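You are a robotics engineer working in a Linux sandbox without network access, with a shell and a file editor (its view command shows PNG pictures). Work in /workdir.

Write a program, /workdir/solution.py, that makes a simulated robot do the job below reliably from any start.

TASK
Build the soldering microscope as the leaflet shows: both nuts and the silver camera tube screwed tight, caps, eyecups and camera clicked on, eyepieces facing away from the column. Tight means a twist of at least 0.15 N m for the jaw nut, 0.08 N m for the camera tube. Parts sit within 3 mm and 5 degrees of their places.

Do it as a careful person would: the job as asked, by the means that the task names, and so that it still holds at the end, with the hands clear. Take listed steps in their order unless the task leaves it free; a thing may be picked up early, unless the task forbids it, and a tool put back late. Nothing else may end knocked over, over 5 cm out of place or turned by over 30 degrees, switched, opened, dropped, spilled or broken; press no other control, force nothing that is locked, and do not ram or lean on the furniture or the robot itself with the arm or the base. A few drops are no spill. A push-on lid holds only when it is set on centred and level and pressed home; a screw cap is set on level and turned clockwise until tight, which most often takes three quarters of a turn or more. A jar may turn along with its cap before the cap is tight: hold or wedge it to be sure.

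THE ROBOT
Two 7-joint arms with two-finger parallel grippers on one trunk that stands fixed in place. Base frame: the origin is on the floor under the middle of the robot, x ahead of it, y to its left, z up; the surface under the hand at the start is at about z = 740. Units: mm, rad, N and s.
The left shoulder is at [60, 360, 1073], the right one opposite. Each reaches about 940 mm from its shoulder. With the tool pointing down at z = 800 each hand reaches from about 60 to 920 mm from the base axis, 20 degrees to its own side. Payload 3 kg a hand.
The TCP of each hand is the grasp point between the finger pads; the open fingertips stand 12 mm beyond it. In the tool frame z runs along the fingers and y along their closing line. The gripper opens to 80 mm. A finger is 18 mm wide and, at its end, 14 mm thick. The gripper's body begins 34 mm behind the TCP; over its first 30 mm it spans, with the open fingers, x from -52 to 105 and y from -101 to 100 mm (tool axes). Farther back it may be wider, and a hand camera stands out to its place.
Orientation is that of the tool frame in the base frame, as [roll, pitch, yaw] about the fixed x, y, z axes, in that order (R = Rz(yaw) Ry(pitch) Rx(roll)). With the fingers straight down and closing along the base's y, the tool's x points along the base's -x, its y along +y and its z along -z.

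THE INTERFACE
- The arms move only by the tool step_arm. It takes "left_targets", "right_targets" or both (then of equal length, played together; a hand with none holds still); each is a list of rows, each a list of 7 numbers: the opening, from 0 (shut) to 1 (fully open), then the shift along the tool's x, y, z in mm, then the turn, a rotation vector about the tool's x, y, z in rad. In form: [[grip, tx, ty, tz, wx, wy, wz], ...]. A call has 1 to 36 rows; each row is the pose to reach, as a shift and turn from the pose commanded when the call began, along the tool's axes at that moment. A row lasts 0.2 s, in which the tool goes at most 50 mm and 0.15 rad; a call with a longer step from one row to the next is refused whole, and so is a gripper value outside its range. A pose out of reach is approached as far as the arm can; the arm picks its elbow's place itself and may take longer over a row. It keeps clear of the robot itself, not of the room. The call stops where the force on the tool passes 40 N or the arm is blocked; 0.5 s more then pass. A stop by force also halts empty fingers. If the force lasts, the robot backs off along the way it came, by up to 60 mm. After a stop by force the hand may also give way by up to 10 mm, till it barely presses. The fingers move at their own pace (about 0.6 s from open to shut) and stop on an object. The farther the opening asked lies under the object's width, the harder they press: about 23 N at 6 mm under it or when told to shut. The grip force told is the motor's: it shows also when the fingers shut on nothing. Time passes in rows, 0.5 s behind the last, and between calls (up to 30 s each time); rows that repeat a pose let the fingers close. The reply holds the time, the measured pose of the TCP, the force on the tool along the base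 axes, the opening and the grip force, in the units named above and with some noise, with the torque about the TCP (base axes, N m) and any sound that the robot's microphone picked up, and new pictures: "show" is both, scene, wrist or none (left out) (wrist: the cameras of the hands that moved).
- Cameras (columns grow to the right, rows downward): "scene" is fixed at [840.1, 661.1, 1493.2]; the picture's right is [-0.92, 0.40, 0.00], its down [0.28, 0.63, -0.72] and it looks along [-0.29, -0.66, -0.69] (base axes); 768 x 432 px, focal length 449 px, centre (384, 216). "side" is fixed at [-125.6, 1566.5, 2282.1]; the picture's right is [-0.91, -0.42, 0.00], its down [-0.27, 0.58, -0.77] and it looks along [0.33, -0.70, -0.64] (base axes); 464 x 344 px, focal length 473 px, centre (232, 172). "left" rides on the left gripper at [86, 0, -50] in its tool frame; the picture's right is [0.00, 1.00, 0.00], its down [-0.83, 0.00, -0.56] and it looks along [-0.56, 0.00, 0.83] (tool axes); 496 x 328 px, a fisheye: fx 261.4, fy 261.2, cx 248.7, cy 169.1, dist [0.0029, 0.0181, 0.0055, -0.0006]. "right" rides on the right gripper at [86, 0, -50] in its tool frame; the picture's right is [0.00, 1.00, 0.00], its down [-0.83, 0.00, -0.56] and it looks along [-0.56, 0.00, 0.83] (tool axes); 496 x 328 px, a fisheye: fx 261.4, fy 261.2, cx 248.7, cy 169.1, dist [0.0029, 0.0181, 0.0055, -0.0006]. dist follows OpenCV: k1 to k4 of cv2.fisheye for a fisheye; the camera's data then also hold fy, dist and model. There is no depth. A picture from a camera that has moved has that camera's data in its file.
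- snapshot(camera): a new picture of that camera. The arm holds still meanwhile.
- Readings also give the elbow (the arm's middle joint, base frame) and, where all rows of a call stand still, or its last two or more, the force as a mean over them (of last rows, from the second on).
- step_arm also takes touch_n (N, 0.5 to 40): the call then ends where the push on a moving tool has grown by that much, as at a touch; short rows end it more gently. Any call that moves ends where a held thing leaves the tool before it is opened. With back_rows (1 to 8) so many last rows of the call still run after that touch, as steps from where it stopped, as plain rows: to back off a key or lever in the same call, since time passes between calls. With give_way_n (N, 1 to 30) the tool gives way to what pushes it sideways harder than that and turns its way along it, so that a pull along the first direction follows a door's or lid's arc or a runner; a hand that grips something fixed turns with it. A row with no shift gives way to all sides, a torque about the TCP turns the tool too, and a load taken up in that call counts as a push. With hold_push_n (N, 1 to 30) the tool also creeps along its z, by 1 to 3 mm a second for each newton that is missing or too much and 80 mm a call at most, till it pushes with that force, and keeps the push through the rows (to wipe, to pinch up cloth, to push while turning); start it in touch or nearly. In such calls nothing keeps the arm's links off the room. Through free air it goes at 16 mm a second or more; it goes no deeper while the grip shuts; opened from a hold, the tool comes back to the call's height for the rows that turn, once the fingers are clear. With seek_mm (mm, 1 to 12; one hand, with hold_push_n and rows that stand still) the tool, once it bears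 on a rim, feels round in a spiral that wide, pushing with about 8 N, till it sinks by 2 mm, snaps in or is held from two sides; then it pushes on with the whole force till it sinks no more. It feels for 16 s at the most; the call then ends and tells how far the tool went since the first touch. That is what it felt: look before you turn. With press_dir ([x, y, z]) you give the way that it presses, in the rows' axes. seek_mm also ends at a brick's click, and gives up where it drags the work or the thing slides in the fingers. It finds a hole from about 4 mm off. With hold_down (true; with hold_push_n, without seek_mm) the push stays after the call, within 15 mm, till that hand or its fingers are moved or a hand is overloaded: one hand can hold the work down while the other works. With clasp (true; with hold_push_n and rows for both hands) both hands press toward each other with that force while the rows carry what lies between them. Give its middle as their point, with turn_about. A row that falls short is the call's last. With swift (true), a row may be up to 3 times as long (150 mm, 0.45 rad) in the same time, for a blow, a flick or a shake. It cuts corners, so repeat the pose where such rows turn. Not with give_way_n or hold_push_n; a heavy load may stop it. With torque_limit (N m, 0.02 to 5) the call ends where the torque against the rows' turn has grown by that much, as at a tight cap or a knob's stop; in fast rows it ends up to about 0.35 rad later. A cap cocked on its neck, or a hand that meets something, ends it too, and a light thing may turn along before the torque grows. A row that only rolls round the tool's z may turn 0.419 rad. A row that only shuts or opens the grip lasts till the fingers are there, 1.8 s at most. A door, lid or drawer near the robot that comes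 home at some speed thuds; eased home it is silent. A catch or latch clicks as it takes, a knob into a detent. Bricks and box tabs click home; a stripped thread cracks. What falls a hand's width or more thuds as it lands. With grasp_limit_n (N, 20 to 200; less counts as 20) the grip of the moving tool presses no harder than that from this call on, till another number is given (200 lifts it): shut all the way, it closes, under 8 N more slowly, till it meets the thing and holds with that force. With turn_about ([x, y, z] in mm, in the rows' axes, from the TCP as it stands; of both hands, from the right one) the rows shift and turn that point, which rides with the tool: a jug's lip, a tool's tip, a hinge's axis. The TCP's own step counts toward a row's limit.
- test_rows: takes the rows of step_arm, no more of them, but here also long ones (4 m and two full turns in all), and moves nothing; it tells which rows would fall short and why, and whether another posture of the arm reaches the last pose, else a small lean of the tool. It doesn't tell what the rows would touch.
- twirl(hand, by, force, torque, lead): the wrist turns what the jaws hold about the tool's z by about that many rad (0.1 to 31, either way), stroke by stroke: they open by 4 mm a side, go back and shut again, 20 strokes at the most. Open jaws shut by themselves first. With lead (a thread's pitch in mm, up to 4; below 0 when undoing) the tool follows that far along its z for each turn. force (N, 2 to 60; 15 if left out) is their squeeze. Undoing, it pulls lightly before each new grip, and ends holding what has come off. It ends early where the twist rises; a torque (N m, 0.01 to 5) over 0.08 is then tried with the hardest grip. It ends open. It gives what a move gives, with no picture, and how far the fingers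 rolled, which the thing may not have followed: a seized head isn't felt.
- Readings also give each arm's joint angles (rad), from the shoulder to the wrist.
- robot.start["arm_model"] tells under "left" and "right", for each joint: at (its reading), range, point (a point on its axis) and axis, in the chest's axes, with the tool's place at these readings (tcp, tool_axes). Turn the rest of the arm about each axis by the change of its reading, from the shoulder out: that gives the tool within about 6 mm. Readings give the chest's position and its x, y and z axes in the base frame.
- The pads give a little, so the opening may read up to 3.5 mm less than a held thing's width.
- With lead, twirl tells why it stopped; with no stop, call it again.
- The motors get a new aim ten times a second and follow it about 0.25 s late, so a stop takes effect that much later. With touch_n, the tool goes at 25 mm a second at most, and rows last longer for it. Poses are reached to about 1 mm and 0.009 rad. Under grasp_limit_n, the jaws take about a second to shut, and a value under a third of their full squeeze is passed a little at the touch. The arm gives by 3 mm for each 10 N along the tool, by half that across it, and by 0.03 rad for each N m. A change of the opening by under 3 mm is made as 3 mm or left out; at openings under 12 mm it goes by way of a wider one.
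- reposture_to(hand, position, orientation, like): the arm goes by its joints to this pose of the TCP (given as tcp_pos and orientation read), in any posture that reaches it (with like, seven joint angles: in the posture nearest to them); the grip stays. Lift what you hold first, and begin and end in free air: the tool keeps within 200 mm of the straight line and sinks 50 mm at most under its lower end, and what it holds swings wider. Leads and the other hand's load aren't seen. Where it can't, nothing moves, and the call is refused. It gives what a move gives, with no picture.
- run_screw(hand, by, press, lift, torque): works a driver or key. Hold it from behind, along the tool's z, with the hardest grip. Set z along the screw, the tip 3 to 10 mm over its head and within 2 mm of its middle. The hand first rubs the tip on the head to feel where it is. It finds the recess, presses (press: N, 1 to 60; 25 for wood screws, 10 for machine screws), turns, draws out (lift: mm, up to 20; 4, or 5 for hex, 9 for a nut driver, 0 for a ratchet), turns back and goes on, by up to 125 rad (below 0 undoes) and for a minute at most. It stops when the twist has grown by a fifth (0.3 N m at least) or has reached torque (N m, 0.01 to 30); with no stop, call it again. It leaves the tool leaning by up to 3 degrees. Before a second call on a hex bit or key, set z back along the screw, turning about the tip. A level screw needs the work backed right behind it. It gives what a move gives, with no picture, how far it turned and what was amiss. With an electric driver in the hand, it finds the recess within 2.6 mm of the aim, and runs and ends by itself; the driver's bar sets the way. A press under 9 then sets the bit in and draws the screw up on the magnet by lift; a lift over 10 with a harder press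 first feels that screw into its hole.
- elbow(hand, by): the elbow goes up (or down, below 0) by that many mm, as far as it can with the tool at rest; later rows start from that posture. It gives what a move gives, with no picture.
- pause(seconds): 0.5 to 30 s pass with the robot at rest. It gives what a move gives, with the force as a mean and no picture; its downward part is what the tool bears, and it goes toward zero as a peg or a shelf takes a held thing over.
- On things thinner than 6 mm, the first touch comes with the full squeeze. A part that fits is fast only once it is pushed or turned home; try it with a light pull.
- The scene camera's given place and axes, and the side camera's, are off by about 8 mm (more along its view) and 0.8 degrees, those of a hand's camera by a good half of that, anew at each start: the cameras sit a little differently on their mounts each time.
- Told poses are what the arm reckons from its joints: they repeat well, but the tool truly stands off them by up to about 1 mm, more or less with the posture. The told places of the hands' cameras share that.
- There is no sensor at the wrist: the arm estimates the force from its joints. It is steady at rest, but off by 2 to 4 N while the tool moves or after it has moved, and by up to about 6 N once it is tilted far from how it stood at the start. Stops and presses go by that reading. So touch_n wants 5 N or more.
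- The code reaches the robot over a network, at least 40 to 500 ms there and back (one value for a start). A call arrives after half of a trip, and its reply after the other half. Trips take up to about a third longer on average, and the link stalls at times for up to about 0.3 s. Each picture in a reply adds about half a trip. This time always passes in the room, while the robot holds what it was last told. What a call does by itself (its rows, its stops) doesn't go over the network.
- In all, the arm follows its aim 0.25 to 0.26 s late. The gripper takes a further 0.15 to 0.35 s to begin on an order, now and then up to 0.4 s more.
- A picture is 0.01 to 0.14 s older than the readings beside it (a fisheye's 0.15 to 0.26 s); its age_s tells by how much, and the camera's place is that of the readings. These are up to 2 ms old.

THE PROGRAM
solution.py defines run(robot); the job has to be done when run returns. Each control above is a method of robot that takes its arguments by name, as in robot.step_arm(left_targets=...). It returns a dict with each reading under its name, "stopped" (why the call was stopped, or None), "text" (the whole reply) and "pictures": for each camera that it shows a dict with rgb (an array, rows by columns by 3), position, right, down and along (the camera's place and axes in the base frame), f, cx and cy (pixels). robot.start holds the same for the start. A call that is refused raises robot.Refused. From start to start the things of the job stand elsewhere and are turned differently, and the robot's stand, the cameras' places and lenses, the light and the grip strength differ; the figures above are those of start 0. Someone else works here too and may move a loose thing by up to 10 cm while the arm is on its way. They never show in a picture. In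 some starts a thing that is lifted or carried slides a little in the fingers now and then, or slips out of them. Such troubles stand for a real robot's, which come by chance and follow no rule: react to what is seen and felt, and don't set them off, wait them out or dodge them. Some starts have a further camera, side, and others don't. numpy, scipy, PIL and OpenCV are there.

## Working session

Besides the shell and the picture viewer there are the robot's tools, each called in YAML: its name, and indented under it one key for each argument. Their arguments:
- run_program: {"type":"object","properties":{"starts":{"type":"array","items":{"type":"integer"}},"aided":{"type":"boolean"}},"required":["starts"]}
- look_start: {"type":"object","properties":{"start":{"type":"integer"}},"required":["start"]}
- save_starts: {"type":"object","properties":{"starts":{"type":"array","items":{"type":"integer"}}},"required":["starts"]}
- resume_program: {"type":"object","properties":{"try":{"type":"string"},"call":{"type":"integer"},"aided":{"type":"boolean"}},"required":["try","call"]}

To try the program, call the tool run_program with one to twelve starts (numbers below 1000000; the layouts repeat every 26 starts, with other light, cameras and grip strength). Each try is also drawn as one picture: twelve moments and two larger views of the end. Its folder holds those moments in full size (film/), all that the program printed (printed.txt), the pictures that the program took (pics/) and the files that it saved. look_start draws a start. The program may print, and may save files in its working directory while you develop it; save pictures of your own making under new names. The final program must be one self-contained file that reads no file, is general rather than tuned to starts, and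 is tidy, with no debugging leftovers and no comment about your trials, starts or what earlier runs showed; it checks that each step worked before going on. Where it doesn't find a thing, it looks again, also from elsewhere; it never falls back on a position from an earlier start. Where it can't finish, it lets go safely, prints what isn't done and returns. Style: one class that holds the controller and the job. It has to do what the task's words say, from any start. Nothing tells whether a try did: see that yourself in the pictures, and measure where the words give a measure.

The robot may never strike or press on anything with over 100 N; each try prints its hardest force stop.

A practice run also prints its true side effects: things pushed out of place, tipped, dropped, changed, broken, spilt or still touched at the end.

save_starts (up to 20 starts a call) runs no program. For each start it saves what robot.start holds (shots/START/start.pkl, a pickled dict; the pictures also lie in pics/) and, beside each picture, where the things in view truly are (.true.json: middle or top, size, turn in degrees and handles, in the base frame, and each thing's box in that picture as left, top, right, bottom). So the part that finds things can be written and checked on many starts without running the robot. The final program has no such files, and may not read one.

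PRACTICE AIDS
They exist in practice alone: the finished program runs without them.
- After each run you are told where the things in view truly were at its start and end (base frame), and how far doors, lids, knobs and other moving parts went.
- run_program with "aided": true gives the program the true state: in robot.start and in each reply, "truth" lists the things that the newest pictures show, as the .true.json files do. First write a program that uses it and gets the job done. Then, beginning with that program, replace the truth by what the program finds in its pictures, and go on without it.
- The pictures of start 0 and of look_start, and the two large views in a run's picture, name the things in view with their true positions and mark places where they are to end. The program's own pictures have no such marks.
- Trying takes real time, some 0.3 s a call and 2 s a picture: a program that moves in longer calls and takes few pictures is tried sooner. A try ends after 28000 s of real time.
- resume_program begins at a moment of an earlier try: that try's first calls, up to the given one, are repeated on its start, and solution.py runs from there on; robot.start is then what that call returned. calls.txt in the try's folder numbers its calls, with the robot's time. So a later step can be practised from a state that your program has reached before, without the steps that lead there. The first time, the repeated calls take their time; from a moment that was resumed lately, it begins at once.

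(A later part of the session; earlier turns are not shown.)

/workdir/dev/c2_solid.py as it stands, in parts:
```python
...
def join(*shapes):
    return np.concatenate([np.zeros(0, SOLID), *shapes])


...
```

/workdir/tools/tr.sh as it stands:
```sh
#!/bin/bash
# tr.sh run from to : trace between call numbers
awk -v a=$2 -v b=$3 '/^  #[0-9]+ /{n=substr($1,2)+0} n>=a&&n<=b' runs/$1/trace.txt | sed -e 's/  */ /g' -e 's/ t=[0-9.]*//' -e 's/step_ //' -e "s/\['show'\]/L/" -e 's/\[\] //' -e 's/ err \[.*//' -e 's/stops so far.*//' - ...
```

View /workdir/runs/033_start104/film.png

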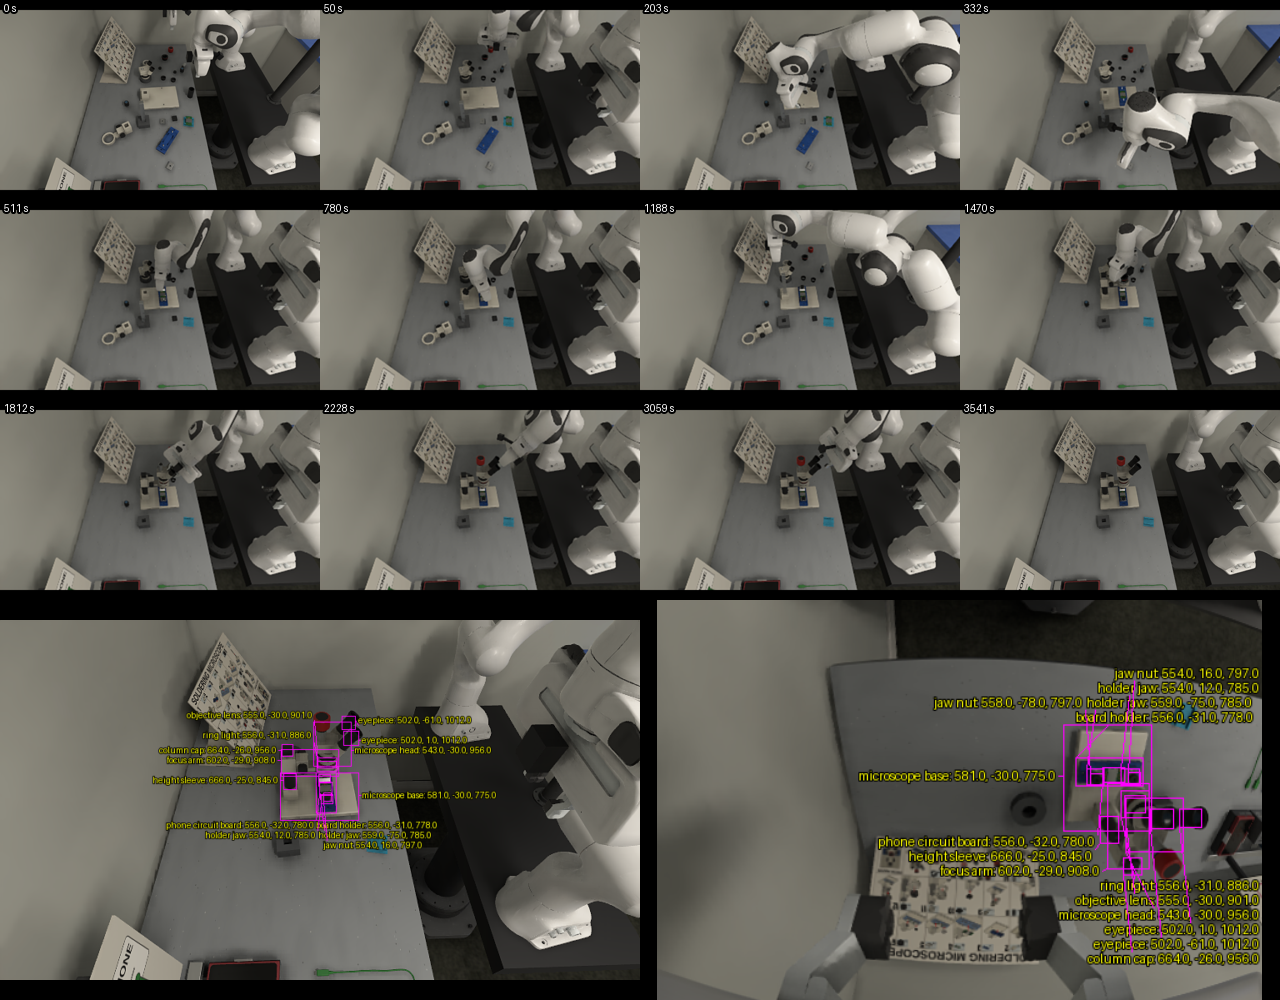

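```bash
cd /workdir && grep "head error" runs/033_start104/trace.txt | tr '\n' ' '; echo; tools/tr.sh 033_start104 992 1030 190; for s in 105 107 108 110 111 112 122; do grep "head error" runs/033_start$s/trace.txt | awk '{printf $4" "}'; echo; done
```

```text
* head error 33.1 * head error 0.0 * head error 9.5 * head error 5.6 * head error 4.3 * head error 3.2 * head error 3.0 * head error 2.9 * head error 2.8 * head error 2.8 * head error 2.7 * head error 2.8 * head error 3.3 * head error 3.8 * head error 3.6 * head error 3.5 * head error 3.4 * head error 3.5 * head error 3.4 * head error 3.3 * head error 3.3 * head error 3.5 * head error 3.2 * head error 3.2 * head error 3.2 * head error 2.3 * head error 2.5 * head error 3.3 * head error 3.1 * head error 3.1 * head error 3.0 * head error 3.0 
 #992 r p=[ 455.7 5.7 1083.8] F=[-3.3 -1.3 -0.6] Tz=0.1 w=46.0 g=0.1 
 [402] locate_work head+eyepiece sup 0.21 seen 389 move [-0. -0.99 -0.02 0.27 0.49 -2.45]
 [403] put cup sup 0.58 seen 490 move [ 2.2 4.84 -1.71 -1.74 0.23 0. ]
* off second cup [ 2.2 4.84 -1.71 -1.74 0.23 0. ]
 #993 r L p=[ 455.7 5.5 1083.9] F=[-3.7 -1.4 -0.3] Tz=0.11 w=46.0 g=0.0 
 #994 r L p=[ 510.9 35.5 1084.3] F=[-2.8 -2.2 -0.4] Tz=0.14 w=46.0 g=0.1 
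 #995 r L p=[ 510.6 -24.4 1085.7] F=[-1.8 -0.9 0. ] Tz=0.1 w=46.0 g=0.1 
 #996 r p=[ 456.1 4.9 1084.7] F=[-1.1 -2.9 -0.6] Tz=0.22 w=46.0 g=0.1 
 [404] locate_head head+eyepiece+cup+eyepiece+cup+tube+camera sup 0.05 seen 1473 move [-0.13 -0.47 0.58 0.15 -0.04 12.73]
 [405] locate_head head+eyepiece+cup+eyepiece+cup+tube+camera sup 0.05 seen 1564 move [-0.24 -0.29 -0.85 0.07 -0.14 7.35]
 [406] locate_head head+eyepiece+cup+eyepiece+cup+tube+camera sup 0.05 seen 1635 move [ 0.63 -1.14 -0.4 -0.08 -0.21 -0.07]
 [407] locate_head head+eyepiece+cup+eyepiece+cup+tube+camera sup 0.06 seen 1737 move [-0.32 0.18 0.08 -0.03 0.08 -5.01]
 [408] locate_head head+eyepiece+cup+eyepiece+cup+tube+camera sup 0.07 seen 1875 move [ 1.41 0.54 0.36 -0.13 -0.27 -4.27]
 [409] locate_head head+eyepiece+cup+eyepiece+cup+tube+camera sup 0.14 seen 2120 move [ 0.38 2.74 0.01 -0.19 0.17 13.29]
 [410] locate_head head+eyepiece+cup+eyepiece+cup+tube+camera sup 0.16 seen 2091 move [-0.2 0.34 0.11 0.08 -0.09 11.43]
 [411] locate_head head+eyepiece+cup+eyepiece+cup+tube+camera sup 0.27 seen 2043 move [ 0.09 -0.42 0.63 0.73 -0.63 6.02]
 [412] locate_head head+eyepiece+cup+eyepiece+cup+tube+camera sup 0.27 seen 2044 move [ 0.06 -0.31 0.62 0.82 -0.55 -5.9 ]
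 [413] locate_head head+eyepiece+cup+eyepiece+cup+tube+camera sup 0.18 seen 1989 move [ 0.14 -1.45 -0.13 0.97 -0.09 -10.7 ]
 [414] locate_head head+eyepiece+cup+eyepiece+cup+tube+camera sup 0.06 seen 1848 move [ 0.44 -1.27 -0.12 0.54 0.12 -4.86]
 [415] locate_head head+eyepiece+cup+eyepiece+cup+tube+camera sup 0.05 seen 1776 move [-1.15 -1.05 0.03 0.26 -0.05 0.9 ]
* head error 9.5
 #997 repos r p=[ 464.5 16.5 1075.5] F=[-1.4 -2.1 0.9] Tz=0.23 w=46.0 g=0.1 
 #998 r L p=[ 464.4 16. 1074.8] F=[-1.7 -2.6 2. ] Tz=0.33 w=46.0 g=0.0 
 #999 r L p=[ 398.7 5.9 1028. ] F=[-1.4 -2.4 1.6] Tz=0.25 w=46.0 g=0.1 
 #1000 r L p=[ 454.6 95.2 1059.4] F=[-1.5 -4.1 -0.1] Tz=0.35 w=46.0 g=0.0 
 #1001 r p=[ 464.4 15.4 1074.7] F=[-3.2 -2.3 0.6] Tz=0.13 w=46.0 g=0.1 
 [416] locate_work head+eyepiece+cup sup 0.33 seen 876 move [ 0.77 -0.07 -2.08 0.66 -0.18 3.49]
 #1002 r p=[ 474.2 8.6 1057.1] F=[-1.5 -2.3 1.6] Tz=0.24 w=46.0 g=0.0 
 #1003 r ['touch_n'] p=[ 489. 7.6 1037. ] F=[-2.7 -2.5 1.8] Tz=0.24 w=46.0 g=0.1 
 #1004 r p=[ 488.8 7.7 1037.2] F=[-2.7 -2.1 1.8] Tz=0.22 w=34.6 g=28.2 
 #1005 r p=[ 484.7 0.8 1037.4] F=[-2.3 -1. 1.8] Tz=0.14 w=34.6 g=28.7 
 #1006 r p=[ 484.7 0.6 1037. ] F=[-1.6 -2.3 0.3] Tz=0.11 w=45.5 g=0.1 
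 #1007 r p=[ 476. -0.1 1049. ] F=[-1.5 -2.3 -0.5] Tz=0.01 w=45.5 g=0.1 
 #1008 r p=[ 457.8 -0.4 1072.6] F=[-1.6 -2.7 -0.9] Tz=0.19 w=45.5 g=0.0 
 #1009 r L p=[ 458. -0.2 1072.5] F=[-1.3 -2.5 -0.8] Tz=0.18 w=45.5 g=0.1 
 #1010 r L p=[ 479.8 50.3 1074.4] F=[-3. -2.2 0.3] Tz=0.25 w=45.5 g=0.1 
 #1011 r L p=[ 491.9 -74.4 1072.9] F=[-2.1 -1.2 0.4] Tz=0.0 w=45.5 g=0.0 
 #1012 r p=[ 458.5 -0.2 1072.4] F=[-1.6 -2.3 -0.3] Tz=0.22 w=45.5 g=0.0 
 [417] locate_head head+eyepiece+cup+eyepiece+cup+tube+camera sup 0.04 seen 1655 move [-0.25 0.21 0.01 -0.04 -0.25 8.13]
 [418] locate_head head+eyepiece+cup+eyepiece+cup+tube+camera sup 0.04 seen 1639 move [-0.57 0.02 -0.23 -0.18 -0.24 1.4 ]
 [419] locate_head head+eyepiece+cup+eyepiece+cup+tube+camera sup 0.05 seen 1713 move [0.39 0.19 0.14 0.34 0.1 8.42]
 [420] locate_head head+eyepiece+cup+eyepiece+cup+tube+camera sup 0.06 seen 1690 move [-0.71 1.14 0.29 -0.1 -0.28 0.69]
 [421] locate_head head+eyepiece+cup+eyepiece+cup+tube+camera sup 0.06 seen 1676 move [-0.21 0.22 0.2 -0.2 -0.36 -7.27]
 [422] locate_head head+eyepiece+cup+eyepiece+cup+tube+camera sup 0.04 seen 1748 move [-0.29 0.48 -0.01 -0.33 0.01 -1.48]
 [423] locate_head head+eyepiece+cup+eyepiece+cup+tube+camera sup 0.15 seen 1808 move [ 0.07 2.21 0.51 -0.75 0.16 7.05]
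 [424] locate_head head+eyepiece+cup+eyepiece+cup+tube+camera sup 0.32 seen 1809 move [-2.48 0.04 1.82 -0.14 0.6 6.39]
 [425] locate_head head+eyepiece+cup+eyepiece+cup+tube+camera sup 0.32 seen 1808 move [-2.49 0.06 1.85 -0.18 0.58 -5.54]
 [426] locate_head head+eyepiece+cup+eyepiece+cup+tube+camera sup 0.23 seen 1784 move [ -0.55 1.12 0.46 0.57 0.02 -13.84]
 [427] locate_head head+eyepiece+cup+eyepiece+cup+tube+camera sup 0.14 seen 1804 move [ -0.36 -2.55 0.38 0.83 0.26 -12.03]
 [428] locate_head head+eyepiece+cup+eyepiece+cup+tube+camera sup 0.04 seen 1916 move [-0.1 -0.65 -0.34 0.35 -0.2 0.64]
* head error 5.6
 #1013 repos r p=[ 460.7 8.9 1075.5] F=[-3.1 -3.5 0.5] Tz=0.1 w=45.5 g=0.0 
 #1014 r L p=[ 460.6 9. 1075.4] F=[-3. -3.5 0.4] Tz=0.11 w=45.5 g=0.0 
 #1015 r L p=[ 396.2 -5.5 1028.8] F=[-1.9 -3.2 -0.4] Tz=0.15 w=45.5 g=0.1 
 #1016 r L p=[ 429.7 58.3 1050.6] F=[-2. -2.7 0. ] Tz=0.1 w=45.5 g=0.0 
 #1017 r p=[ 460.4 9. 1075.6] F=[-2.7 -1.3 -0.1] Tz=0.12 w=45.5 g=0.0 
 [429] locate_work head+eyepiece+cup sup 0.34 seen 814 move [ 0.24 -0.16 -1.87 0.38 -0.28 3.38]
 #1018 r p=[ 470.5 3.2 1056.6] F=[-1.6 -2.9 0.7] Tz=0.09 w=45.5 g=0.1 
 #1019 r ['touch_n'] p=[ 485.2 2.2 1037.7] F=[-2.8 -2.3 1.2] Tz=0.22 w=45.5 g=0.1 
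 #1020 r p=[ 485.4 2.3 1037.6] F=[-2.5 -2.2 0.8] Tz=0.23 w=34.8 g=28.6 
 #1021 r p=[ 484.1 0.4 1037.9] F=[-1.1 -2.2 0.1] Tz=0.22 w=34.8 g=28.5 
 #1022 r p=[ 484. 0.2 1037.4] F=[-2.1 -3.1 0. ] Tz=0.26 w=45.8 g=0.1 
 #1023 r p=[ 475.7 -0.3 1049.4] F=[-0.7 -2.4 -0.5] Tz=0.14 w=45.8 g=0.1 
 #1024 r p=[ 457.3 -1.5 1072.8] F=[-1.4 -2. -0.4] Tz=0.2 w=45.8 g=0.0 
 #1025 r L p=[ 457.4 -1.4 1073.2] F=[-1.6 -2.3 -0.2] Tz=0.23 w=45.8 g=0.0 
 #1026 r L p=[ 451.2 61.6 1074.2] F=[-2.5 -3.3 -0.2] Tz=0.26 w=45.8 g=0.0 
 #1027 r L p=[ 520.1 -5.9 1075.2] F=[-2.3 -3.3 -0.3] Tz=0.16 w=45.8 g=0.1 
 #1028 r p=[ 457.3 -0.7 1073.7] F=[-1.2 -1.7 0. ] Tz=0.23 w=45.8 g=0.1 
 [430] locate_head head+eyepiece+cup+eyepiece+cup+tube+camera sup 0.04 seen 1724 move [-0.5 0.65 -0.18 -0.14 -0.31 11.64]
 [431] locate_head head+eyepiece+cup+eyepiece+cup+tube+camera sup 0.04 seen 1751 move [-0.5 0.09 -0.37 -0.08 -0.43 4.94]
 [432] locate_head head+eyepiece+cup+eyepiece+cup+tube+camera sup 0.05 seen 1744 move [-0.42 -0.29 -0.04 0.14 0.04 3.4 ]
 [433] locate_head head+eyepiece+cup+eyepiece+cup+tube+camera sup 0.07 seen 1651 move [-0.17 0.32 -0.08 -0.09 -0.24 5.49]
 [434] locate_head head+eyepiece+cup+eyepiece+cup+tube+camera sup 0.07 seen 1658 move [ 0.47 0.36 -0.35 -0.25 0.39 -5.28]
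 [435] locate_head head+eyepiece+cup+eyepiece+cup+tube+camera sup 0.04 seen 1614 move [ 0.21 0.74 -0.15 -0.18 -0.18 11.3 ]
 [436] locate_head head+eyepiece+cup+eyepiece+cup+tube+camera sup 0.13 seen 1670 move [ 0.64 1.31 0.81 -1.09 -0.01 10.69]
 [437] locate_head head+eyepiece+cup+eyepiece+cup+tube+camera sup 0.29 seen 1737 move [-0.84 -0.08 1.59 -0.47 0.18 7.72]
 [438] locate_head head+eyepiece+cup+eyepiece+cup+tube+camera sup 0.30 seen 1738 move [-1.16 -0.02 1.73 -0.44 0.23 -4.23]
 [439] locate_head head+eyepiece+cup+eyepiece+cup+tube+camera sup 0.23 seen 1730 move [ 0.57 0.05 0.46 -0.06 -0.33 -12.62]
 [440] locate_head head+eyepiece+cup+eyepiece+cup+tube+camera sup 0.12 seen 1667 move [ 0.06 -2.37 0.75 0.54 0.17 -11.48]
 [441] locate_head head+eyepiece+cup+eyepiece+cup+tube+camera sup 0.04 seen 1667 move [-0.83 -0.37 -0.04 0.62 -0.37 2.17]
* head error 4.3
 #1029 repos r p=[ 459.3 7.2 1075.1] F=[-2.2 -3.6 -0.8] Tz=0.16 w=45.8 g=0.1 
 #1030 r L p=[ 459.3 7.1 1075.1] F=[-2.2 -3.7 -0.7] Tz=0.16 w=45.8 g=0.0 
4.0 -0.2 1.7 
18.8 0.8 -17.4 -6.0 -2.1 -0.8 
42.8 2.4 0.1 -0.3 
38.6 0.2 6.6 3.3 1.5 
26.0 -0.2 1.6 
18.8 0.1 2.7 1.7 
35.8 -0.2 2.4 2.1 1.5 
```

```bash
cd /workdir && tools/tr.sh 033_start106 1085 1116 170; echo ....; tools/tr.sh 033_start106 1222 1250 170
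```

```text
 #1085 r p=[ 439.2 33.6 1075.9] F=[ 2.1 2.3 -0.5] Tz=-0.16 w=39.0 g=0.1 
 [620] locate_work head sup 0.32 seen 494 move [ 0.38 -0.16 -0.6 0.28 0.1 2.49]
 [621] put eyepiece sup 0.66 seen 272 move [ 0.5 1.99 -0.08 -1.53 0. -0. ]
* off second eyepiece [ 0.5 1.99 -0.08 -1.53 0. -0. ]
== before first cup call 1085 clock 2262.7 cpu 282
* pick cup [ 540.79 -310.77 739.29] right 0 [ 0. 0. 15.] 0.0 0.5 0.1
 #1086 repos r p=[ 439.7 33.3 1170.1] F=[ 2.1 3.1 -0.6] Tz=-0.33 w=39.0 g=0.1 
 #1087 repos r p=[ 540.1 -311.7 990.1] F=[-0.4 1.6 0.8] Tz=0.09 w=39.0 g=0.0 
 #1088 repos r p=[ 541. -310.4 824.1] F=[-1.1 1.6 2. ] Tz=0.06 w=39.0 g=0.1 
 #1089 r L p=[ 540.9 -310.6 824. ] F=[-1. 1.5 1.9] Tz=0.08 w=46.0 g=0.1 
 [622] pick cup sup 0.64 seen 155 move [-0.55 0.8 0.83 0. -0. 0. ]
 #1090 r L p=[ 540.3 -310.2 780.4] F=[0.6 0.8 1.9] Tz=0.07 w=46.0 g=0.1 
 [623] pick cup sup 0.58 seen 217 move [-0.18 0.09 -0. 0. -0. -0. ]
 [624] pick cup sup 0.61 seen 372 move [ 0.03 -0.02 0.11 0. -0. 0. ]
 #1091 r ['touch_n'] p=[ 540.5 -310.1 755.5] F=[0.4 1. 1.8] Tz=0.18 w=46.0 g=0.1 
 #1092 r p=[ 540.3 -310.1 755.5] F=[0.4 1.1 2.2] Tz=0.13 w=28.7 g=2.1 
 #1093 r p=[ 540.2 -310.2 770. ] F=[0. 1.8 0.2] Tz=-0.23 w=27.6 g=0.0 
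 #1094 r p=[ 539.7 -310.5 824. ] F=[0.4 1.4 1.6] Tz=-0.12 w=27.6 g=0.2 
 #1095 r L p=[ 539.9 -310.4 824.4] F=[0. 1.4 1.7] Tz=-0.05 w=27.6 g=0.1 
 [625] gauge cup sup 0.03 seen 139 move [ 0.01 0.29 -0. 0.01 -0.08 0. ]
 [626] gauge cup sup 0.05 seen 143 move [ 0.43 -0. 1.03 0.02 0.73 -0. ]
 [627] gauge cup sup 0.09 seen 159 move [ 4.72 0.23 -9.64 0.02 -17.57 0.01]
 #1096 repos r p=[ 540.3 -310.1 990.3] F=[0.7 1. 1.4] Tz=-0.04 w=27.6 g=0.1 
 #1097 repos r p=[ 441.4 -34. 1081.6] F=[-0.6 1.7 -0.5] Tz=-0.11 w=27.6 g=0.0 
 #1098 r L p=[ 440.6 -33.5 1081.7] F=[-0.2 1.7 -0.7] Tz=-0.05 w=27.6 g=0.1 
 #1099 r L p=[ 390. 21.4 1049.3] F=[1.6 2.6 0.2] Tz=-0.16 w=27.6 g=0.0 
 #1100 r L p=[ 478.4 31. 1114.5] F=[1.3 1.6 0.6] Tz=-0.22 w=27.6 g=0.0 
 #1101 r p=[ 440.9 -33.5 1081.9] F=[ 2.2 3.2 -0.2] Tz=-0.26 w=27.6 g=0.0 
 [628] gauge cup sup 0.12 seen 384 move [-0.01 0.16 -0. 0.04 0.05 0. ]
 [629] gauge cup sup 0.14 seen 397 move [ 0.45 -0.04 -1.41 0.16 -2.46 0.01]
 [630] gauge cup sup 0.13 seen 449 move [ 5.28 0.24 -4.25 0.11 -0.33 0.02]
 [631] locate_work head+eyepiece sup 0.38 seen 753 move [-0.44 -0.16 0.69 -0.26 -0.18 -3.01]
 [632] insert eyepiece sup 0.67 seen 239 move [ 0. -0.02 0.01 -0. -0.03 0. ]
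 #1102 r L p=[ 460.3 -26.5 1051.2] F=[ 0.6 1.1 -1.1] Tz=-0.13 w=27.6 g=0.0 
 [633] gauge cup sup 0.14 seen 109 move [ 0.06 0.2 0.07 -0.03 -0.03 0. ]
 [634] gauge cup sup 0.13 seen 107 move [ 1.06 0.2 0.25 -0.04 -1.24 0. ]
 [635] gauge cup sup 0.12 seen 102 move [-8.43 -0.1 -3.6 0.02 -3.12 0.01]
* slid cup [ 4.7 25.5 1.1]
 #1103 r L p=[ 444.6 -23.1 1072.3] F=[ 1.5 0.8 -0.7] Tz=-0.07 w=27.6 g=0.0 
 [636] gauge cup sup 0.09 seen 151 move [-0.03 -0.18 -0.04 0.08 -0.17 -0.01]
 [637] gauge cup sup 0.09 seen 146 move [-0.76 -0.17 0.21 0.07 -0.06 -0.01]
 [638] gauge cup sup 0.13 seen 135 move [ -2.06 -0.32 1.18 0.14 -14.06 0.02]
 [639] gauge cup sup 0.50 seen 86 move [-4.13 0.33 10.87 -0.31 -7.64 0.06]
* slid cup [ 1.4 29.8 7.7]
 #1104 r L p=[ 428. -27.4 1096.3] F=[1.8 2.7 0.1] Tz=-0.21 w=27.6 g=0.1 
 [640] gauge cup sup 0.09 seen 117 move [ 0.04 -0.1 0.03 0.09 0.41 -0.02]
 [641] gauge cup sup 0.10 seen 123 move [-0.86 -0.02 -0.2 -0.01 -0.96 0. ]
 [642] gauge cup sup 0.10 seen 118 move [-2.33 -0.1 6.06 0.05 -3.42 -0. ]
* slid cup [ 1. 21.6 12.9]
 #1105 r L p=[ 416.6 -35.8 1112.2] F=[-0.5 2.9 0.9] Tz=-0.25 w=27.6 g=0.0 
 [643] gauge cup sup 0.12 seen 117 move [-0. -0.1 0. 0.09 -0.03 -0.03]
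 [644] gauge cup sup 0.14 seen 116 move [ 0.51 -0.14 0.32 0.14 -1.02 -0.04]
 [645] gauge cup sup 0.19 seen 93 move [ -0.54 -0.07 10.67 0.07 -11.89 -0. ]
* slid cup [ 4.5 26.1 8.4]
 #1106 r ['touch_n'] p=[ 407.6 -45. 1125.6] F=[0.4 0.9 0.8] Tz=-0.31 w=27.6 g=0.0 
 #1107 r ['touch_n'] p=[ 414.7 -45.2 1115.7] F=[0.1 1.8 0.2] Tz=-0.18 w=27.6 g=0.1 
 #1108 r p=[ 414.8 -45.2 1115.8] F=[0.2 1.8 0.3] Tz=-0.17 w=27.6 g=0.0 
 #1109 r ['hold_push_n', 'press_dir'] p=[ 426.7 -43.8 1098.4] F=[0.6 1.9 0.5] Tz=-0.09 w=27.6 g=0.1 
 #1110 r p=[ 426.8 -43.8 1098.4] F=[0.7 1.9 0.3] Tz=-0.07 w=27.6 g=0.1 
* inserted True [ 0.18 0.61 -23.78 0.08 0. -0.1 ] []
 #1111 r p=[ 427.2 -44.3 1098.3] F=[ 0.6 1.7 -0.2] Tz=-0.12 w=45.5 g=0.0 
 #1112 r L p=[ 427.2 -44.3 1098.4] F=[ 0.6 1.7 -0.1] Tz=-0.12 w=45.5 g=0.1 
 #1113 r L p=[ 468. 18.3 1131.3] F=[1.2 1.8 0.8] Tz=-0.16 w=45.5 g=0.0 
 #1114 r L p=[ 379.8 12.9 1065.8] F=[0.7 1.9 0.8] Tz=-0.15 w=45.5 g=0.1 
 #1115 r p=[ 427.3 -43.9 1098. ] F=[0.5 1.5 0.7] Tz=-0.26 w=45.5 g=0.1 
 [646] locate_work head+eyepiece sup 0.40 seen 417 move [-0.33 0.11 0.11 0.06 -0.01 0.17]
 [647] put cup sup 0.08 seen 502 move [ 1.41 -0.7 -2.18 0.54 -0.14 0. ]
* TROUBLE it has not stayed in its place
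* SEARCH ['cup'] [480. -26.]
 #1116 repos r p=[ 391.5 19. 1079.8] F=[0.9 0.8 2.1] Tz=0.04 w=45.5 g=0.1 
....
 #1222 r p=[ 539.9 -310. 825. ] F=[0.6 0.1 0.4] Tz=-0.12 w=28.2 g=2.1 
 #1223 r L p=[ 539.9 -310. 825. ] F=[0.5 0.2 0.8] Tz=-0.12 w=28.2 g=1.9 
 [651] gauge cup sup 0.42 seen 127 move [ 0.08 0.75 -0.06 -0.17 -0.1 -0.01]
 [652] gauge cup sup 0.45 seen 125 move [ 1.08 0.7 -0.97 -0.15 0.75 0.01]
 [653] gauge cup sup 0.45 seen 129 move [ 1.14 0.7 -1.03 -0.14 0.8 0.01]
 #1224 repos r p=[ 437.1 -28.4 1170.8] F=[ 1.1 2.8 -0.4] Tz=-0.24 w=28.2 g=2.4 
 #1225 repos r p=[ 437.8 -28.2 1082.3] F=[ 1.8 2.6 -0.1] Tz=-0.03 w=28.2 g=1.4 
 #1226 r L p=[ 437.7 -28.3 1082.8] F=[ 1.6 2.2 -0.3] Tz=-0.08 w=28.2 g=1.7 
 #1227 r L p=[ 412.5 48.2 1068.5] F=[0.8 2.3 0. ] Tz=-0.22 w=28.2 g=1.6 
 #1228 r L p=[ 374.6 -49.6 1035.3] F=[ 1.5 2.1 -0.6] Tz=-0.14 w=28.2 g=1.8 
 #1229 r p=[ 437.6 -28.8 1082. ] F=[ 0.8 1.8 -0.5] Tz=-0.38 w=28.2 g=1.7 
 [654] gauge cup sup 0.47 seen 366 move [ 0.14 0.31 -0.1 -0.34 0.39 -0.01]
 [655] gauge cup sup 0.47 seen 377 move [ 0.75 0.27 -0.63 -0.48 0.79 0.01]
 [656] gauge cup sup 0.47 seen 381 move [ 0.77 0.27 -0.65 -0.46 0.81 0.01]
 [657] locate_work head+eyepiece sup 0.34 seen 702 move [ 0.44 -0.28 -0.3 -0.15 -0. -0.14]
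 [658] insert eyepiece sup 0.72 seen 220 move [-0.01 -0.01 0.01 0.03 -0.03 0. ]
 #1230 r L p=[ 460.5 -25.4 1052.1] F=[1.8 1.9 0.5] Tz=-0.21 w=34.5 g=22.3 
 [659] gauge cup sup 0.38 seen 208 move [ 0.1 -0.54 -0.13 -0.02 0.08 -0. ]
 [660] gauge cup sup 0.46 seen 205 move [ 1.56 -0.52 -1.28 0.09 0.95 -0.01]
 [661] gauge cup sup 0.46 seen 202 move [ 1.62 -0.51 -1.32 0.09 1.02 -0.01]
* slid cup [ 1.6 -1.3 1. ]
 #1231 r L p=[ 459.9 -25.4 1050.8] F=[1.6 1.9 0.7] Tz=-0.18 w=34.5 g=22.7 
 [662] gauge cup sup 0.43 seen 203 move [ 0.02 -0.23 -0.03 -0.08 0.04 -0. ]
 [663] gauge cup sup 0.44 seen 204 move [ 0.2 -0.24 -0.16 -0.08 0.14 -0. ]
 [664] gauge cup sup 0.44 seen 204 move [ 0.21 -0.24 -0.17 -0.08 0.16 -0. ]
 #1232 r ['touch_n'] p=[ 465.3 -26. 1043.4] F=[0.2 2.3 0.6] Tz=-0.19 w=34.6 g=22.4 
 #1233 r ['touch_n'] p=[ 466.9 -24.8 1041.4] F=[0.1 3. 1.1] Tz=-0.02 w=34.5 g=22.6 stopped in row 5 (right hand): touch
 #1234 r p=[ 466.8 -24.9 1041.2] F=[0. 2.9 1.3] Tz=0.0 w=34.5 g=21.9 
 #1235 r L p=[ 466.8 -24.8 1041.3] F=[0. 2.9 1.2] Tz=0.01 w=34.5 g=22.5 
 [665] gauge cup sup 0.30 seen 179 move [ 0.11 0.14 0.18 -0.1 1.82 -0. ]
 [666] gauge cup sup 0.46 seen 174 move [ 0.43 0.05 -0.11 -0.44 5.33 0.05]
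 [667] gauge cup sup 0.47 seen 173 move [ 0.49 0.05 -0.15 -0.44 5.41 0.05]
* slid cup [ 0.4 -0.1 5.3]
 #1236 r ['hold_push_n', 'press_dir', 'seek_mm'] p=[ 470.7 -24.2 1039. ] F=[-5.3 -1. 6.3] Tz=-0.36 w=34.5 g=21.8 the right tool went since the first touch: [3.5, 0.6, -2.
 #1237 r p=[ 470.1 -25. 1038.7] F=[-1.5 0.8 0.6] Tz=-0.23 w=34.5 g=21.7 
 #1238 r ['hold_push_n', 'press_dir'] p=[ 471.7 -24.9 1038.9] F=[-6.7 -1.6 8.2] Tz=-0.23 w=34.5 g=22.2 
 #1239 r p=[ 470.8 -24.5 1038.7] F=[-4. -0.6 3.9] Tz=-0.2 w=34.5 g=22.3 
 #1240 r ['hold_push_n', 'press_dir'] p=[ 473.5 -23.7 1036.9] F=[-8.3 -2.4 11.2] Tz=-0.13 w=34.5 g=22.2 
 #1241 r p=[ 473. -24.5 1036.4] F=[-3.3 -0.9 4.2] Tz=-0.1 w=34.5 g=22.1 
 #1242 r ['hold_push_n', 'press_dir'] p=[ 476.6 -23. 1033.4] F=[-11.3 -4.4 16.7] Tz=-0.11 w=34.5 g=22.1 
 #1243 r p=[ 475.6 -24. 1032.5] F=[-4. -0.4 4. ] Tz=-0.1 w=34.5 g=22.6 
* inserted True [-3.08 -1.71 -4.54 0.5 5.48 -0.18] []
 #1244 r p=[ 474.6 -24. 1032.5] F=[ 1.5 2.6 -1. ] Tz=-0.18 w=45.5 g=0.3 
 #1245 r p=[ 468.8 -24.1 1042.4] F=[ 1.6 1.6 -1.5] Tz=-0.17 w=45.5 g=0.2 heard: thud
 #1246 r p=[ 439.8 -27.1 1080.8] F=[ 1.7 3.2 -0.8] Tz=-0.31 w=45.5 g=0.1 
 #1247 r L p=[ 440.6 -26.5 1080.6] F=[ 1.6 3.3 -0.3] Tz=-0.27 w=45.5 g=0.0 
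 #1248 r L p=[ 377.6 -47.9 1033.6] F=[1.8 3.1 0. ] Tz=-0.18 w=45.5 g=0.0 
 #1249 r L p=[ 416.1 50.3 1066.2] F=[ 0.7 1.8 -1.4] Tz=-0.15 w=45.5 g=0.1 
 #1250 r p=[ 440.5 -26.6 1080.6] F=[ 0.1 2.4 -1.6] Tz=-0.33 w=45.5 g=0.1 
 [668] locate_work head+eyepiece sup 0.29 seen 592 move [ 0.72 0.73 -0.17 -0.2 0.14 9.19]
 [669] put cup sup 0.14 seen 425 move [-2.88 2. -2.35 -0.32 -0.02 -0. ]
* TROUBLE it has not stayed in its place
* SEARCH ['cup'] [487. -33.]
```

```bash
cd /workdir && cat > tools/ins.py <<'E'
import glob,re,sys
kind=sys.argv[1]
for n in sys.argv[2:]:
  for f in sorted(glob.glob(f'/workdir/runs/{n}*/trace.txt')):
    on=False; out=[]
    for l in open(f):
        if l.startswith('* pick'):
            on=l.split()[2]==kind
            if on: out.append('\n   PICK '+' '.join(l.split(']')[1].split()[:2])); G=[]
            continue
        if l.startswith('== before'): on=False
        if not on: continue
        m=re.match(r'\s+\[\d+\] (\w+) (\S+) sup ([\d.]+) seen (\d+) move \[(.*?)\]',l)
        if m:
            v=[float(x) for x in m[5].split()]
            if m[1]=='gauge': G.append((float(m[3]),v)); continue
            if m[1]=='insert': out.append(f'T{m[3][1:]}')
        if G:
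            b=G[0]
            for g in G[1:3]:
                if g[0]>.25 and g[0]>1.15*b[0]: b=g
            w=G[1][1]
            out.append(f'g{b[0]:.2f}'.replace('0.','.')+(f'[{b[1][0]:.1f},{b[1][1]:.1f},{b[1][2]:.1f},{b[1][4]:.0f}]' if b is not G[0] else f'(y{b[1][1]:.1f};{w[0]:.1f},{w[2]:.1f})')); G=[]
        if 'seek_mm' in l: out.append('SEEK')
        if l.startswith('* inserted'): v=[float(x) for x in l.split('[')[1].split(']')[0].split()]; out.append(f"{'IN' if 'True' in l else 'NOT'}{v[0]:.1f},{v[1]:.1f},{v[2]:.1f}{'!' if 'snap' in l else ''}\n       ")
        if l.startswith('* TROUBLE'): out.append('TROUBLE '+l[10:40].strip())
    print(f.split('/')[3],re.sub(r'\n +\n','\n',' '.join(out)).rstrip())
E
python tools/ins.py cup 033
```

```text
033_start104 
   PICK right 0 g.43(y-0.1;0.4,-0.6) g.40(y-0.1;0.3,-0.3) T.53 g.34(y-0.0;1.7,-1.2) g.29(y-0.0;0.4,-0.2) SEEK IN0.3,1.1,0.6!
   PICK right 0 g.47[0.9,-0.2,4.6,0] g.46[-0.3,-0.1,3.3,-0] T.64 g.39[1.8,0.3,-1.4,1] g.37(y0.1;0.1,-0.1) g.39(y0.1;0.2,-0.1) SEEK g.39(y-0.0;0.2,-0.2) NOT2.7,-0.2,7.7
        g.37(y-0.0;-0.9,0.4) T.62 g.37(y0.1;-0.1,-0.0) g.38(y-0.0;0.6,-0.3) SEEK IN0.5,-2.8,1.2!
        TROUBLE the head does not stay straigh TROUBLE the head does not stay straigh TROUBLE the head does not stay straigh TROUBLE the head does not stay straigh TROUBLE the head does not stay straigh TROUBLE the head does not stay straigh
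033_start105 
   PICK left 0 g.42(y-0.1;0.6,-0.1) g.43(y0.0;0.9,-0.4) T.74 g.47(y0.2;1.4,-0.8) IN-1.2,2.5,-0.1!
   PICK right 0 g.46(y-0.3;0.6,-0.4) g.50(y-0.2;0.4,-0.3) T.66 g.38[1.7,0.3,-1.3,2] g.39(y0.2;-0.1,0.2) g.45[1.0,0.2,-0.2,5] SEEK IN1.8,0.5,-0.0!
033_start106 
   PICK right 0 g.03(y0.3;0.4,1.0) g.12(y0.2;0.5,-1.4) T.67 g.14(y0.2;1.1,0.2) g.09(y-0.2;-0.8,0.2) g.09(y-0.1;-0.9,-0.2) g.12(y-0.1;0.5,0.3) IN0.2,0.6,-23.8
        TROUBLE it has not stayed in its place 
   PICK right 0 g.42(y0.8;1.1,-1.0) g.47(y0.3;0.8,-0.6) T.72 g.46[1.6,-0.5,-1.3,1] g.43(y-0.2;0.2,-0.2) g.46[0.4,0.1,-0.1,5] SEEK IN-3.1,-1.7,-4.5
        TROUBLE it has not stayed in its place TROUBLE no hand can get at the cup TROUBLE no hand can get at the cup TROUBLE no hand can get at the cup TROUBLE no hand can get at the cup
033_start107 
   PICK right 0 TROUBLE the right hand stopped short: 
   PICK right 0 g.44[1.8,-0.5,2.4,1] g.48[-0.6,-0.4,3.9,-1] T.66 g.41[2.2,0.5,-1.5,1] g.47(y0.3;-0.6,0.4) g.47(y0.1;-0.4,0.2) SEEK g.48(y0.0;-0.4,0.2) NOT0.8,0.9,7.5
        g.48(y-0.1;-1.4,0.5) T.71 g.46(y0.0;-0.6,0.2) g.50(y0.0;-0.2,0.1) SEEK g.48(y0.0;0.1,0.1) NOT-1.4,-1.1,8.7
        g.50(y-0.1;-0.9,0.4) T.73 g.48(y-0.0;-0.2,0.1) g.49(y0.0;0.2,0.0) SEEK g.50(y0.0;0.2,0.0) NOT0.8,-2.7,8.4
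        g.51(y-0.0;-0.7,0.2) T.69 g.48(y0.0;0.1,0.1) g.49(y0.0;0.4,-0.0) SEEK g.50(y0.0;0.5,-0.1) NOT1.7,-1.7,8.2
        TROUBLE it does not go on g.49(y-0.0;-0.4,0.1) 
   PICK right 0 g.56(y-0.5;0.1,-0.0) g.52(y-0.2;-0.1,0.1) T.71 g.45[1.2,0.5,-0.9,1] g.43(y0.2;0.9,-0.6) SEEK IN2.6,-1.4,-0.5!
   PICK right 0 g.53(y-0.6;0.5,0.5) g.52(y-0.2;0.1,0.6) T.76 g.43(y0.5;0.9,-0.1) g.41(y0.2;0.7,0.0) SEEK IN0.6,0.5,0.3!
033_start108 
   PICK right 0 g.53(y-0.3;-0.1,0.1) g.62(y-0.1;0.3,0.3) T.62 g.45(y0.3;1.7,-0.8) IN1.1,-1.1,-0.8!
   PICK right 0 g.51(y-0.3;1.2,0.1) g.55(y-0.1;0.8,0.2) T.66 g.37(y0.1;1.7,-0.9) IN3.2,-0.1,-0.4!
033_start109 
   PICK right 0 g.52(y-0.0;1.1,-0.6) g.58(y-0.0;0.8,-0.4) T.70 g.41(y0.5;1.6,-0.9) g.36[3.7,-0.3,-2.7,6] SEEK g.33(y-0.1;0.5,-0.3) NOT-4.6,-1.3,4.7
        g.50[-2.4,0.3,1.5,-2] T.68 g.44(y0.1;-0.0,0.2) g.41(y0.0;-0.1,-0.1) SEEK IN2.7,-1.8,-8.3
        TROUBLE it has not stayed in its place
033_start110 
   PICK right 0 g.54(y0.0;0.4,-0.2) g.55(y0.0;0.3,-0.1) T.62 g.43(y0.0;0.7,-0.5) IN0.8,-1.0,-0.1!
   PICK right -15 g.52(y-0.0;0.0,-0.3) g.58(y0.0;0.1,-0.1) T.61 g.51[1.9,0.2,-1.8,2] g.44(y0.1;-0.1,0.1) g.47(y-0.0;-0.5,0.7) SEEK IN4.4,-2.9,-2.1!
033_start111 
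   PICK right 0 g.41(y-0.2;0.2,-0.1) g.46(y-0.1;0.2,-0.1) T.62 g.35(y0.6;1.3,-0.7) IN0.1,-1.4,-0.8!
   PICK right -15 TROUBLE the right hand stopped short: 
   PICK right 0 g.43(y-0.3;-0.4,-0.2) g.50(y-0.2;-0.3,-0.1) T.62 g.42(y0.7;0.8,-0.7) IN1.4,0.5,-0.3!
033_start112 
   PICK left 15 g.58(y-0.6;0.2,0.0) g.56(y-0.2;-0.3,0.3) T.56 g.37(y0.6;0.9,-0.6) IN1.4,-1.5,-0.8!
   PICK right 0 g.46(y0.2;0.8,-0.7) g.41(y0.1;0.6,-0.6) T.65 g.33[1.9,-0.1,-1.5,2] g.39(y-0.1;0.1,-0.1) g.38(y-0.0;0.2,-0.1) SEEK g.36(y0.0;0.3,-0.1) NOT-1.4,-1.7,8.2
        g.39(y0.0;-0.3,0.0) T.62 g.34(y-0.0;0.5,-0.3) g.32(y0.0;0.8,-0.5) SEEK IN-0.4,-0.6,1.0!
033_start122 
   PICK right 0 g.34[-1.7,0.2,1.6,1] g.54(y0.1;1.7,-1.8) T.78 g.49[2.2,0.2,-2.0,1] g.46(y0.1;-0.1,0.0) g.46(y0.0;0.1,0.0) SEEK IN-2.4,-1.6,0.2!
   PICK right 0 g.57(y0.3;0.0,1.2) g.02(y0.1;1.1,2.6) T.76 g.03(y-0.1;3.4,2.3) g.04(y0.0;0.7,0.4) g.03(y0.1;3.6,0.9) g.03(y0.1;3.0,0.7) IN0.9,0.3,-26.1
        TROUBLE it has not stayed in its place 
   PICK right 0 g.51(y0.1;0.5,-0.4) g.58(y0.1;0.3,-0.2) T.72 g.46[2.2,0.2,-1.6,1] IN1.8,-1.6,-0.7!
```

```bash
cd /workdir && python tools/ins.py column 033 | cut -c1-200
```

```text
033_start104 
   PICK left 0 g.48(y-0.1;-3.6,0.2) g.44(y-0.0;-1.2,0.8) T.66 g.53[-5.0,-0.1,0.8,3] g.49(y-0.0;-0.2,0.1) g.51(y-0.0;0.1,-0.0) SEEK g.42(y-0.0;-0.2,-0.1) g.42(y-0.0;-0.4,-0.0) NOT-1.2,-0.5,26.2
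        g.43(y-0.0;-1.2,0.4) T.66 g.48(y0.0;0.2,-0.1) g.45(y0.0;0.3,0.1) g.40(y0.0;0.6,0.1) g.39(y0.0;0.6,0.1) g.43(y0.0;0.6,-0.1) SEEK g.40(y0.0;0.1,-0.6) NOT-0.1,-1.2,48.9
        g.41[-1.8,-0.0,-0.1,-3] T.61 g.42(y0.0;0.9,-0.4) g.45(y0.0;0.1,-0.1) g.46(y0.0;0.0,-0.1) IN3.0,0.9,5.8
033_start105 
   PICK left 0 g.48(y0.3;-0.8,0.7) g.59(y0.2;-0.3,0.3) T.63 g.58(y0.1;-0.4,0.7) g.49(y0.0;-0.3,0.8) IN-1.3,-0.6,0.4
033_start106 
   PICK left 0 g.51[-0.5,0.3,-0.4,-0] g.47(y0.2;-0.4,-0.2) T.67 g.40(y0.1;-1.0,0.6) g.41(y-0.0;-1.0,0.7) g.39(y-0.0;-0.7,0.4) g.31[-0.8,0.1,-0.0,-2] g.42(y0.0;-0.2,0.4) SEEK g.38(y0.0;-0.3,0.2) NOT-0.
        g.43[0.4,-0.0,-0.8,-2] T.67 g.49(y0.0;-0.3,0.3) g.44(y-0.0;-0.6,0.6) g.37(y-0.0;-0.9,0.5) g.37(y-0.0;-0.9,0.7) g.38(y-0.0;-1.0,0.7) SEEK g.40(y-0.0;-1.1,0.3) NOT-0.4,-0.1,49.4
        g.40[0.2,0.0,-0.8,-3] T.63 g.51(y0.0;-0.4,0.4) g.49(y0.0;-0.6,0.5) g.43(y0.0;-0.5,0.2) g.43(y-0.0;-0.1,0.3) g.40(y0.0;0.2,-0.3) SEEK g.47(y-0.0;-0.4,-0.6) NOT-0.3,0.7,49.3
        g.39[-0.1,0.0,-0.8,-3] T.62 g.51(y0.0;-0.3,0.5) g.45(y0.0;-0.6,0.7) g.40(y-0.0;-0.3,0.1) g.40(y-0.0;-0.7,0.9) g.47(y0.0;-0.1,0.1) SEEK g.44(y-0.0;-0.6,0.3) NOT0.4,0.4,49.3
        TROUBLE it does not go on g.39(y0.0;-0.8,0.2) g.45[-0.1,-0.0,-0.2,-2] g.40(y-0.0;0.2,-0.3) 
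   PICK left 0 g.45(y0.0;0.2,0.1) g.48(y0.0;0.3,-0.2) T.69 g.49(y0.0;-0.0,0.4) g.45(y0.0;-0.1,0.7) g.44(y-0.0;0.1,0.6) g.29(y0.0;-0.2,-0.1) g.49(y-0.0;-0.0,0.1) SEEK g.46(y-0.0;0.1,0.4) NOT0.1,1.3,49.
        g.39(y-0.0;0.5,-0.7) T.64 g.49(y0.0;-0.0,0.6) g.46(y0.0;-0.0,0.8) g.42(y-0.0;-0.0,0.7) g.44(y0.0;0.2,0.3) g.47(y0.0;-0.2,-0.1) SEEK g.33(y-0.0;0.0,-0.0) NOT0.2,0.3,48.6
        g.39[0.3,-0.0,-0.6,-4] T.64 g.47(y0.0;-0.4,0.6) g.43(y-0.0;-0.5,0.3) g.42(y-0.0;-0.0,-0.2) g.40(y-0.0;-0.0,0.2) g.37(y0.0;-0.0,-0.2) SEEK g.41(y-0.0;-0.0,0.1) NOT0.3,2.3,48.9
        g.35[-0.2,0.0,-1.0,-4] T.61 g.47(y-0.0;-0.4,0.8) g.43(y0.0;-0.2,0.2) g.41(y-0.0;-0.3,0.2) g.38[-0.0,-0.0,-0.1,2] g.33(y0.0;0.2,-0.4) SEEK g.42(y-0.1;-0.5,0.7) NOT-0.0,1.0,49.3
        TROUBLE it does not go on g.36[-0.2,0.1,-0.5,-2] g.41[-1.1,0.1,0.4,-1] g.50[1.0,-0.1,-0.6,-2] g.42(y-0.0;0.3,-0.4) 
   PICK left 0 g.49(y0.0;0.3,-0.2) g.50(y-0.0;0.2,-0.3) T.64 g.43(y-0.0;-0.3,0.7) g.48[0.2,-0.0,-0.2,-1] g.41(y-0.0;-0.5,0.8) g.42(y-0.0;-0.5,0.6) g.38(y0.0;-0.3,0.1) SEEK g.49(y-0.0;-0.0,-0.3) NOT-0.
        g.44[0.1,0.0,-1.0,-3] T.65 g.49(y0.0;-0.4,0.5) g.44(y-0.0;-0.7,0.4) g.42(y-0.0;-0.2,-0.1) g.39(y-0.0;-0.2,0.1) g.45(y0.0;-0.1,-0.0) SEEK g.47(y-0.0;-0.2,-0.6) NOT-0.0,0.2,49.9
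        g.43[-0.3,0.0,-0.8,-4] T.61 g.55(y0.0;-0.2,0.6) g.49(y0.0;-0.4,0.8) g.51(y0.0;-0.4,0.7) g.52(y0.0;-0.2,0.4) SEEK g.56(y-0.0;-0.2,0.3) NOT-0.9,4.4,49.6
        g.49(y0.0;0.1,-0.7) T.66 g.50(y0.0;-0.3,0.3) g.46(y0.0;-0.3,0.7) g.45(y0.0;-0.1,-0.2) g.41(y-0.0;-0.3,0.7) g.40(y0.0;-0.1,-0.2) SEEK g.46[-0.3,0.0,0.1,-0] NOT-0.1,0.3,48.7
        TROUBLE it does not go on g.38[-1.5,0.1,2.2,-2] g.46[1.0,-0.1,-0.7,-2] g.48(y-0.0;0.1,-0.4) 
   PICK left 0 g.48(y-0.1;-0.1,-0.4) g.48(y-0.0;-0.1,-0.6) T.66 g.45(y-0.0;-0.1,-0.2) IN-1.4,-0.9,0.0
033_start107 
   PICK left 15 g.64[0.1,0.4,-1.8,0] g.72(y0.2;-0.2,0.0) T.56 g.65(y0.1;-1.1,0.9) g.58(y0.0;-1.4,1.2) g.60(y0.0;-1.4,1.1) g.60[-2.7,0.0,1.9,1] g.56(y-0.0;-0.6,0.5) SEEK g.52(y-0.1;-1.2,0.8) NOT0.3,2.8
        g.72[1.7,0.1,-1.8,-3] T.58 g.62(y0.1;-1.1,1.0) g.60(y0.0;-1.8,1.6) g.55(y0.0;-1.4,1.1) g.59(y-0.0;-1.8,1.5) g.65(y-0.0;-1.1,0.8) SEEK IN-2.1,0.2,2.5
033_start108 
   PICK left -30 g.46(y0.4;-0.2,0.0) g.57(y0.2;0.3,-0.2) T.54 g.41(y0.1;0.2,-0.1) IN0.8,-0.9,0.2
033_start109 
   PICK right 0 g.58(y0.4;-0.1,0.4) g.60(y0.2;-0.1,0.3) T.67 g.46(y0.0;-0.4,0.7) IN-1.4,-0.7,-0.0
033_start110 
   PICK left -15 g.42(y0.4;0.6,-0.6) g.46(y0.2;-0.1,-0.7) T.53 g.47(y0.0;0.2,-0.2) IN-0.0,0.1,-1.1
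033_start111 
   PICK left 0 g.40[0.3,-0.2,-0.9,0] g.62(y-0.1;1.8,1.3) T.55 g.51(y-0.1;-0.1,0.4) g.44(y-0.1;-0.6,0.9) g.46(y-0.0;-0.9,1.1) g.45(y-0.0;-1.0,1.0) g.46(y0.0;0.3,-0.1) g.50(y0.0;0.1,-0.1) g.47(y-0.0;0.4
        g.58(y0.0;1.9,1.1) T.54 g.52(y-0.1;-0.4,0.2) g.51(y-0.1;-0.5,0.4) g.50(y-0.1;-0.5,0.6) g.50(y-0.1;-0.4,0.6) g.53(y-0.0;-0.2,0.2) SEEK g.50(y0.0;-0.6,-0.2) NOT0.3,-0.8,50.8
        g.63[2.0,0.1,0.5,-2] T.58 g.54(y0.0;-0.2,0.5) g.49(y0.0;-2.2,-0.7) g.45(y0.0;-2.1,-0.7) g.43(y0.0;-2.2,-0.5) g.49[-1.9,-0.1,-0.8,1] SEEK g.44(y-0.0;-1.3,0.1) NOT0.3,-1.0,50.6
        g.64[1.6,0.1,0.2,-3] T.53 g.57(y0.0;-0.1,0.4) g.51(y0.0;-1.7,-1.0) g.47(y0.0;-1.9,-0.8) g.46(y-0.0;-2.0,-0.7) g.49(y-0.0;-1.8,-0.9) SEEK g.48(y0.0;-1.9,-1.4) NOT1.1,-0.3,49.7
        TROUBLE it does not go on g.46(y-0.0;-0.9,-2.5) g.39(y0.0;-0.6,-2.6) 
   PICK left 0 g.36(y-0.4;-0.8,-0.9) g.65(y-0.2;0.9,0.4) T.54 g.51(y-0.1;0.5,0.6) g.46(y-0.0;-2.0,-0.1) g.47[-1.8,-0.0,0.0,2] g.60[1.6,-0.0,-1.6,-3] IN-0.5,-0.1,2.3
033_start112 
   PICK left 0 g.49(y0.1;-0.5,-1.6) g.74(y0.1;0.1,0.5) T.49 g.60(y0.0;-0.4,0.8) g.52(y0.0;-0.3,0.9) g.59(y-0.0;-0.5,1.1) g.65(y0.0;-0.5,0.7) IN-0.4,0.4,-0.4
033_start122 
   PICK left 0 g.50(y-0.3;-0.0,0.1) g.62(y-0.1;0.1,-0.1) g.64(y-0.1;0.1,-0.1) 
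   PICK left -15 g.75[1.5,-0.3,-1.6,-2] g.58(y-0.2;0.3,-0.1) T.52 g.52(y-0.0;0.4,-0.1) IN-0.1,-0.1,1.7
```

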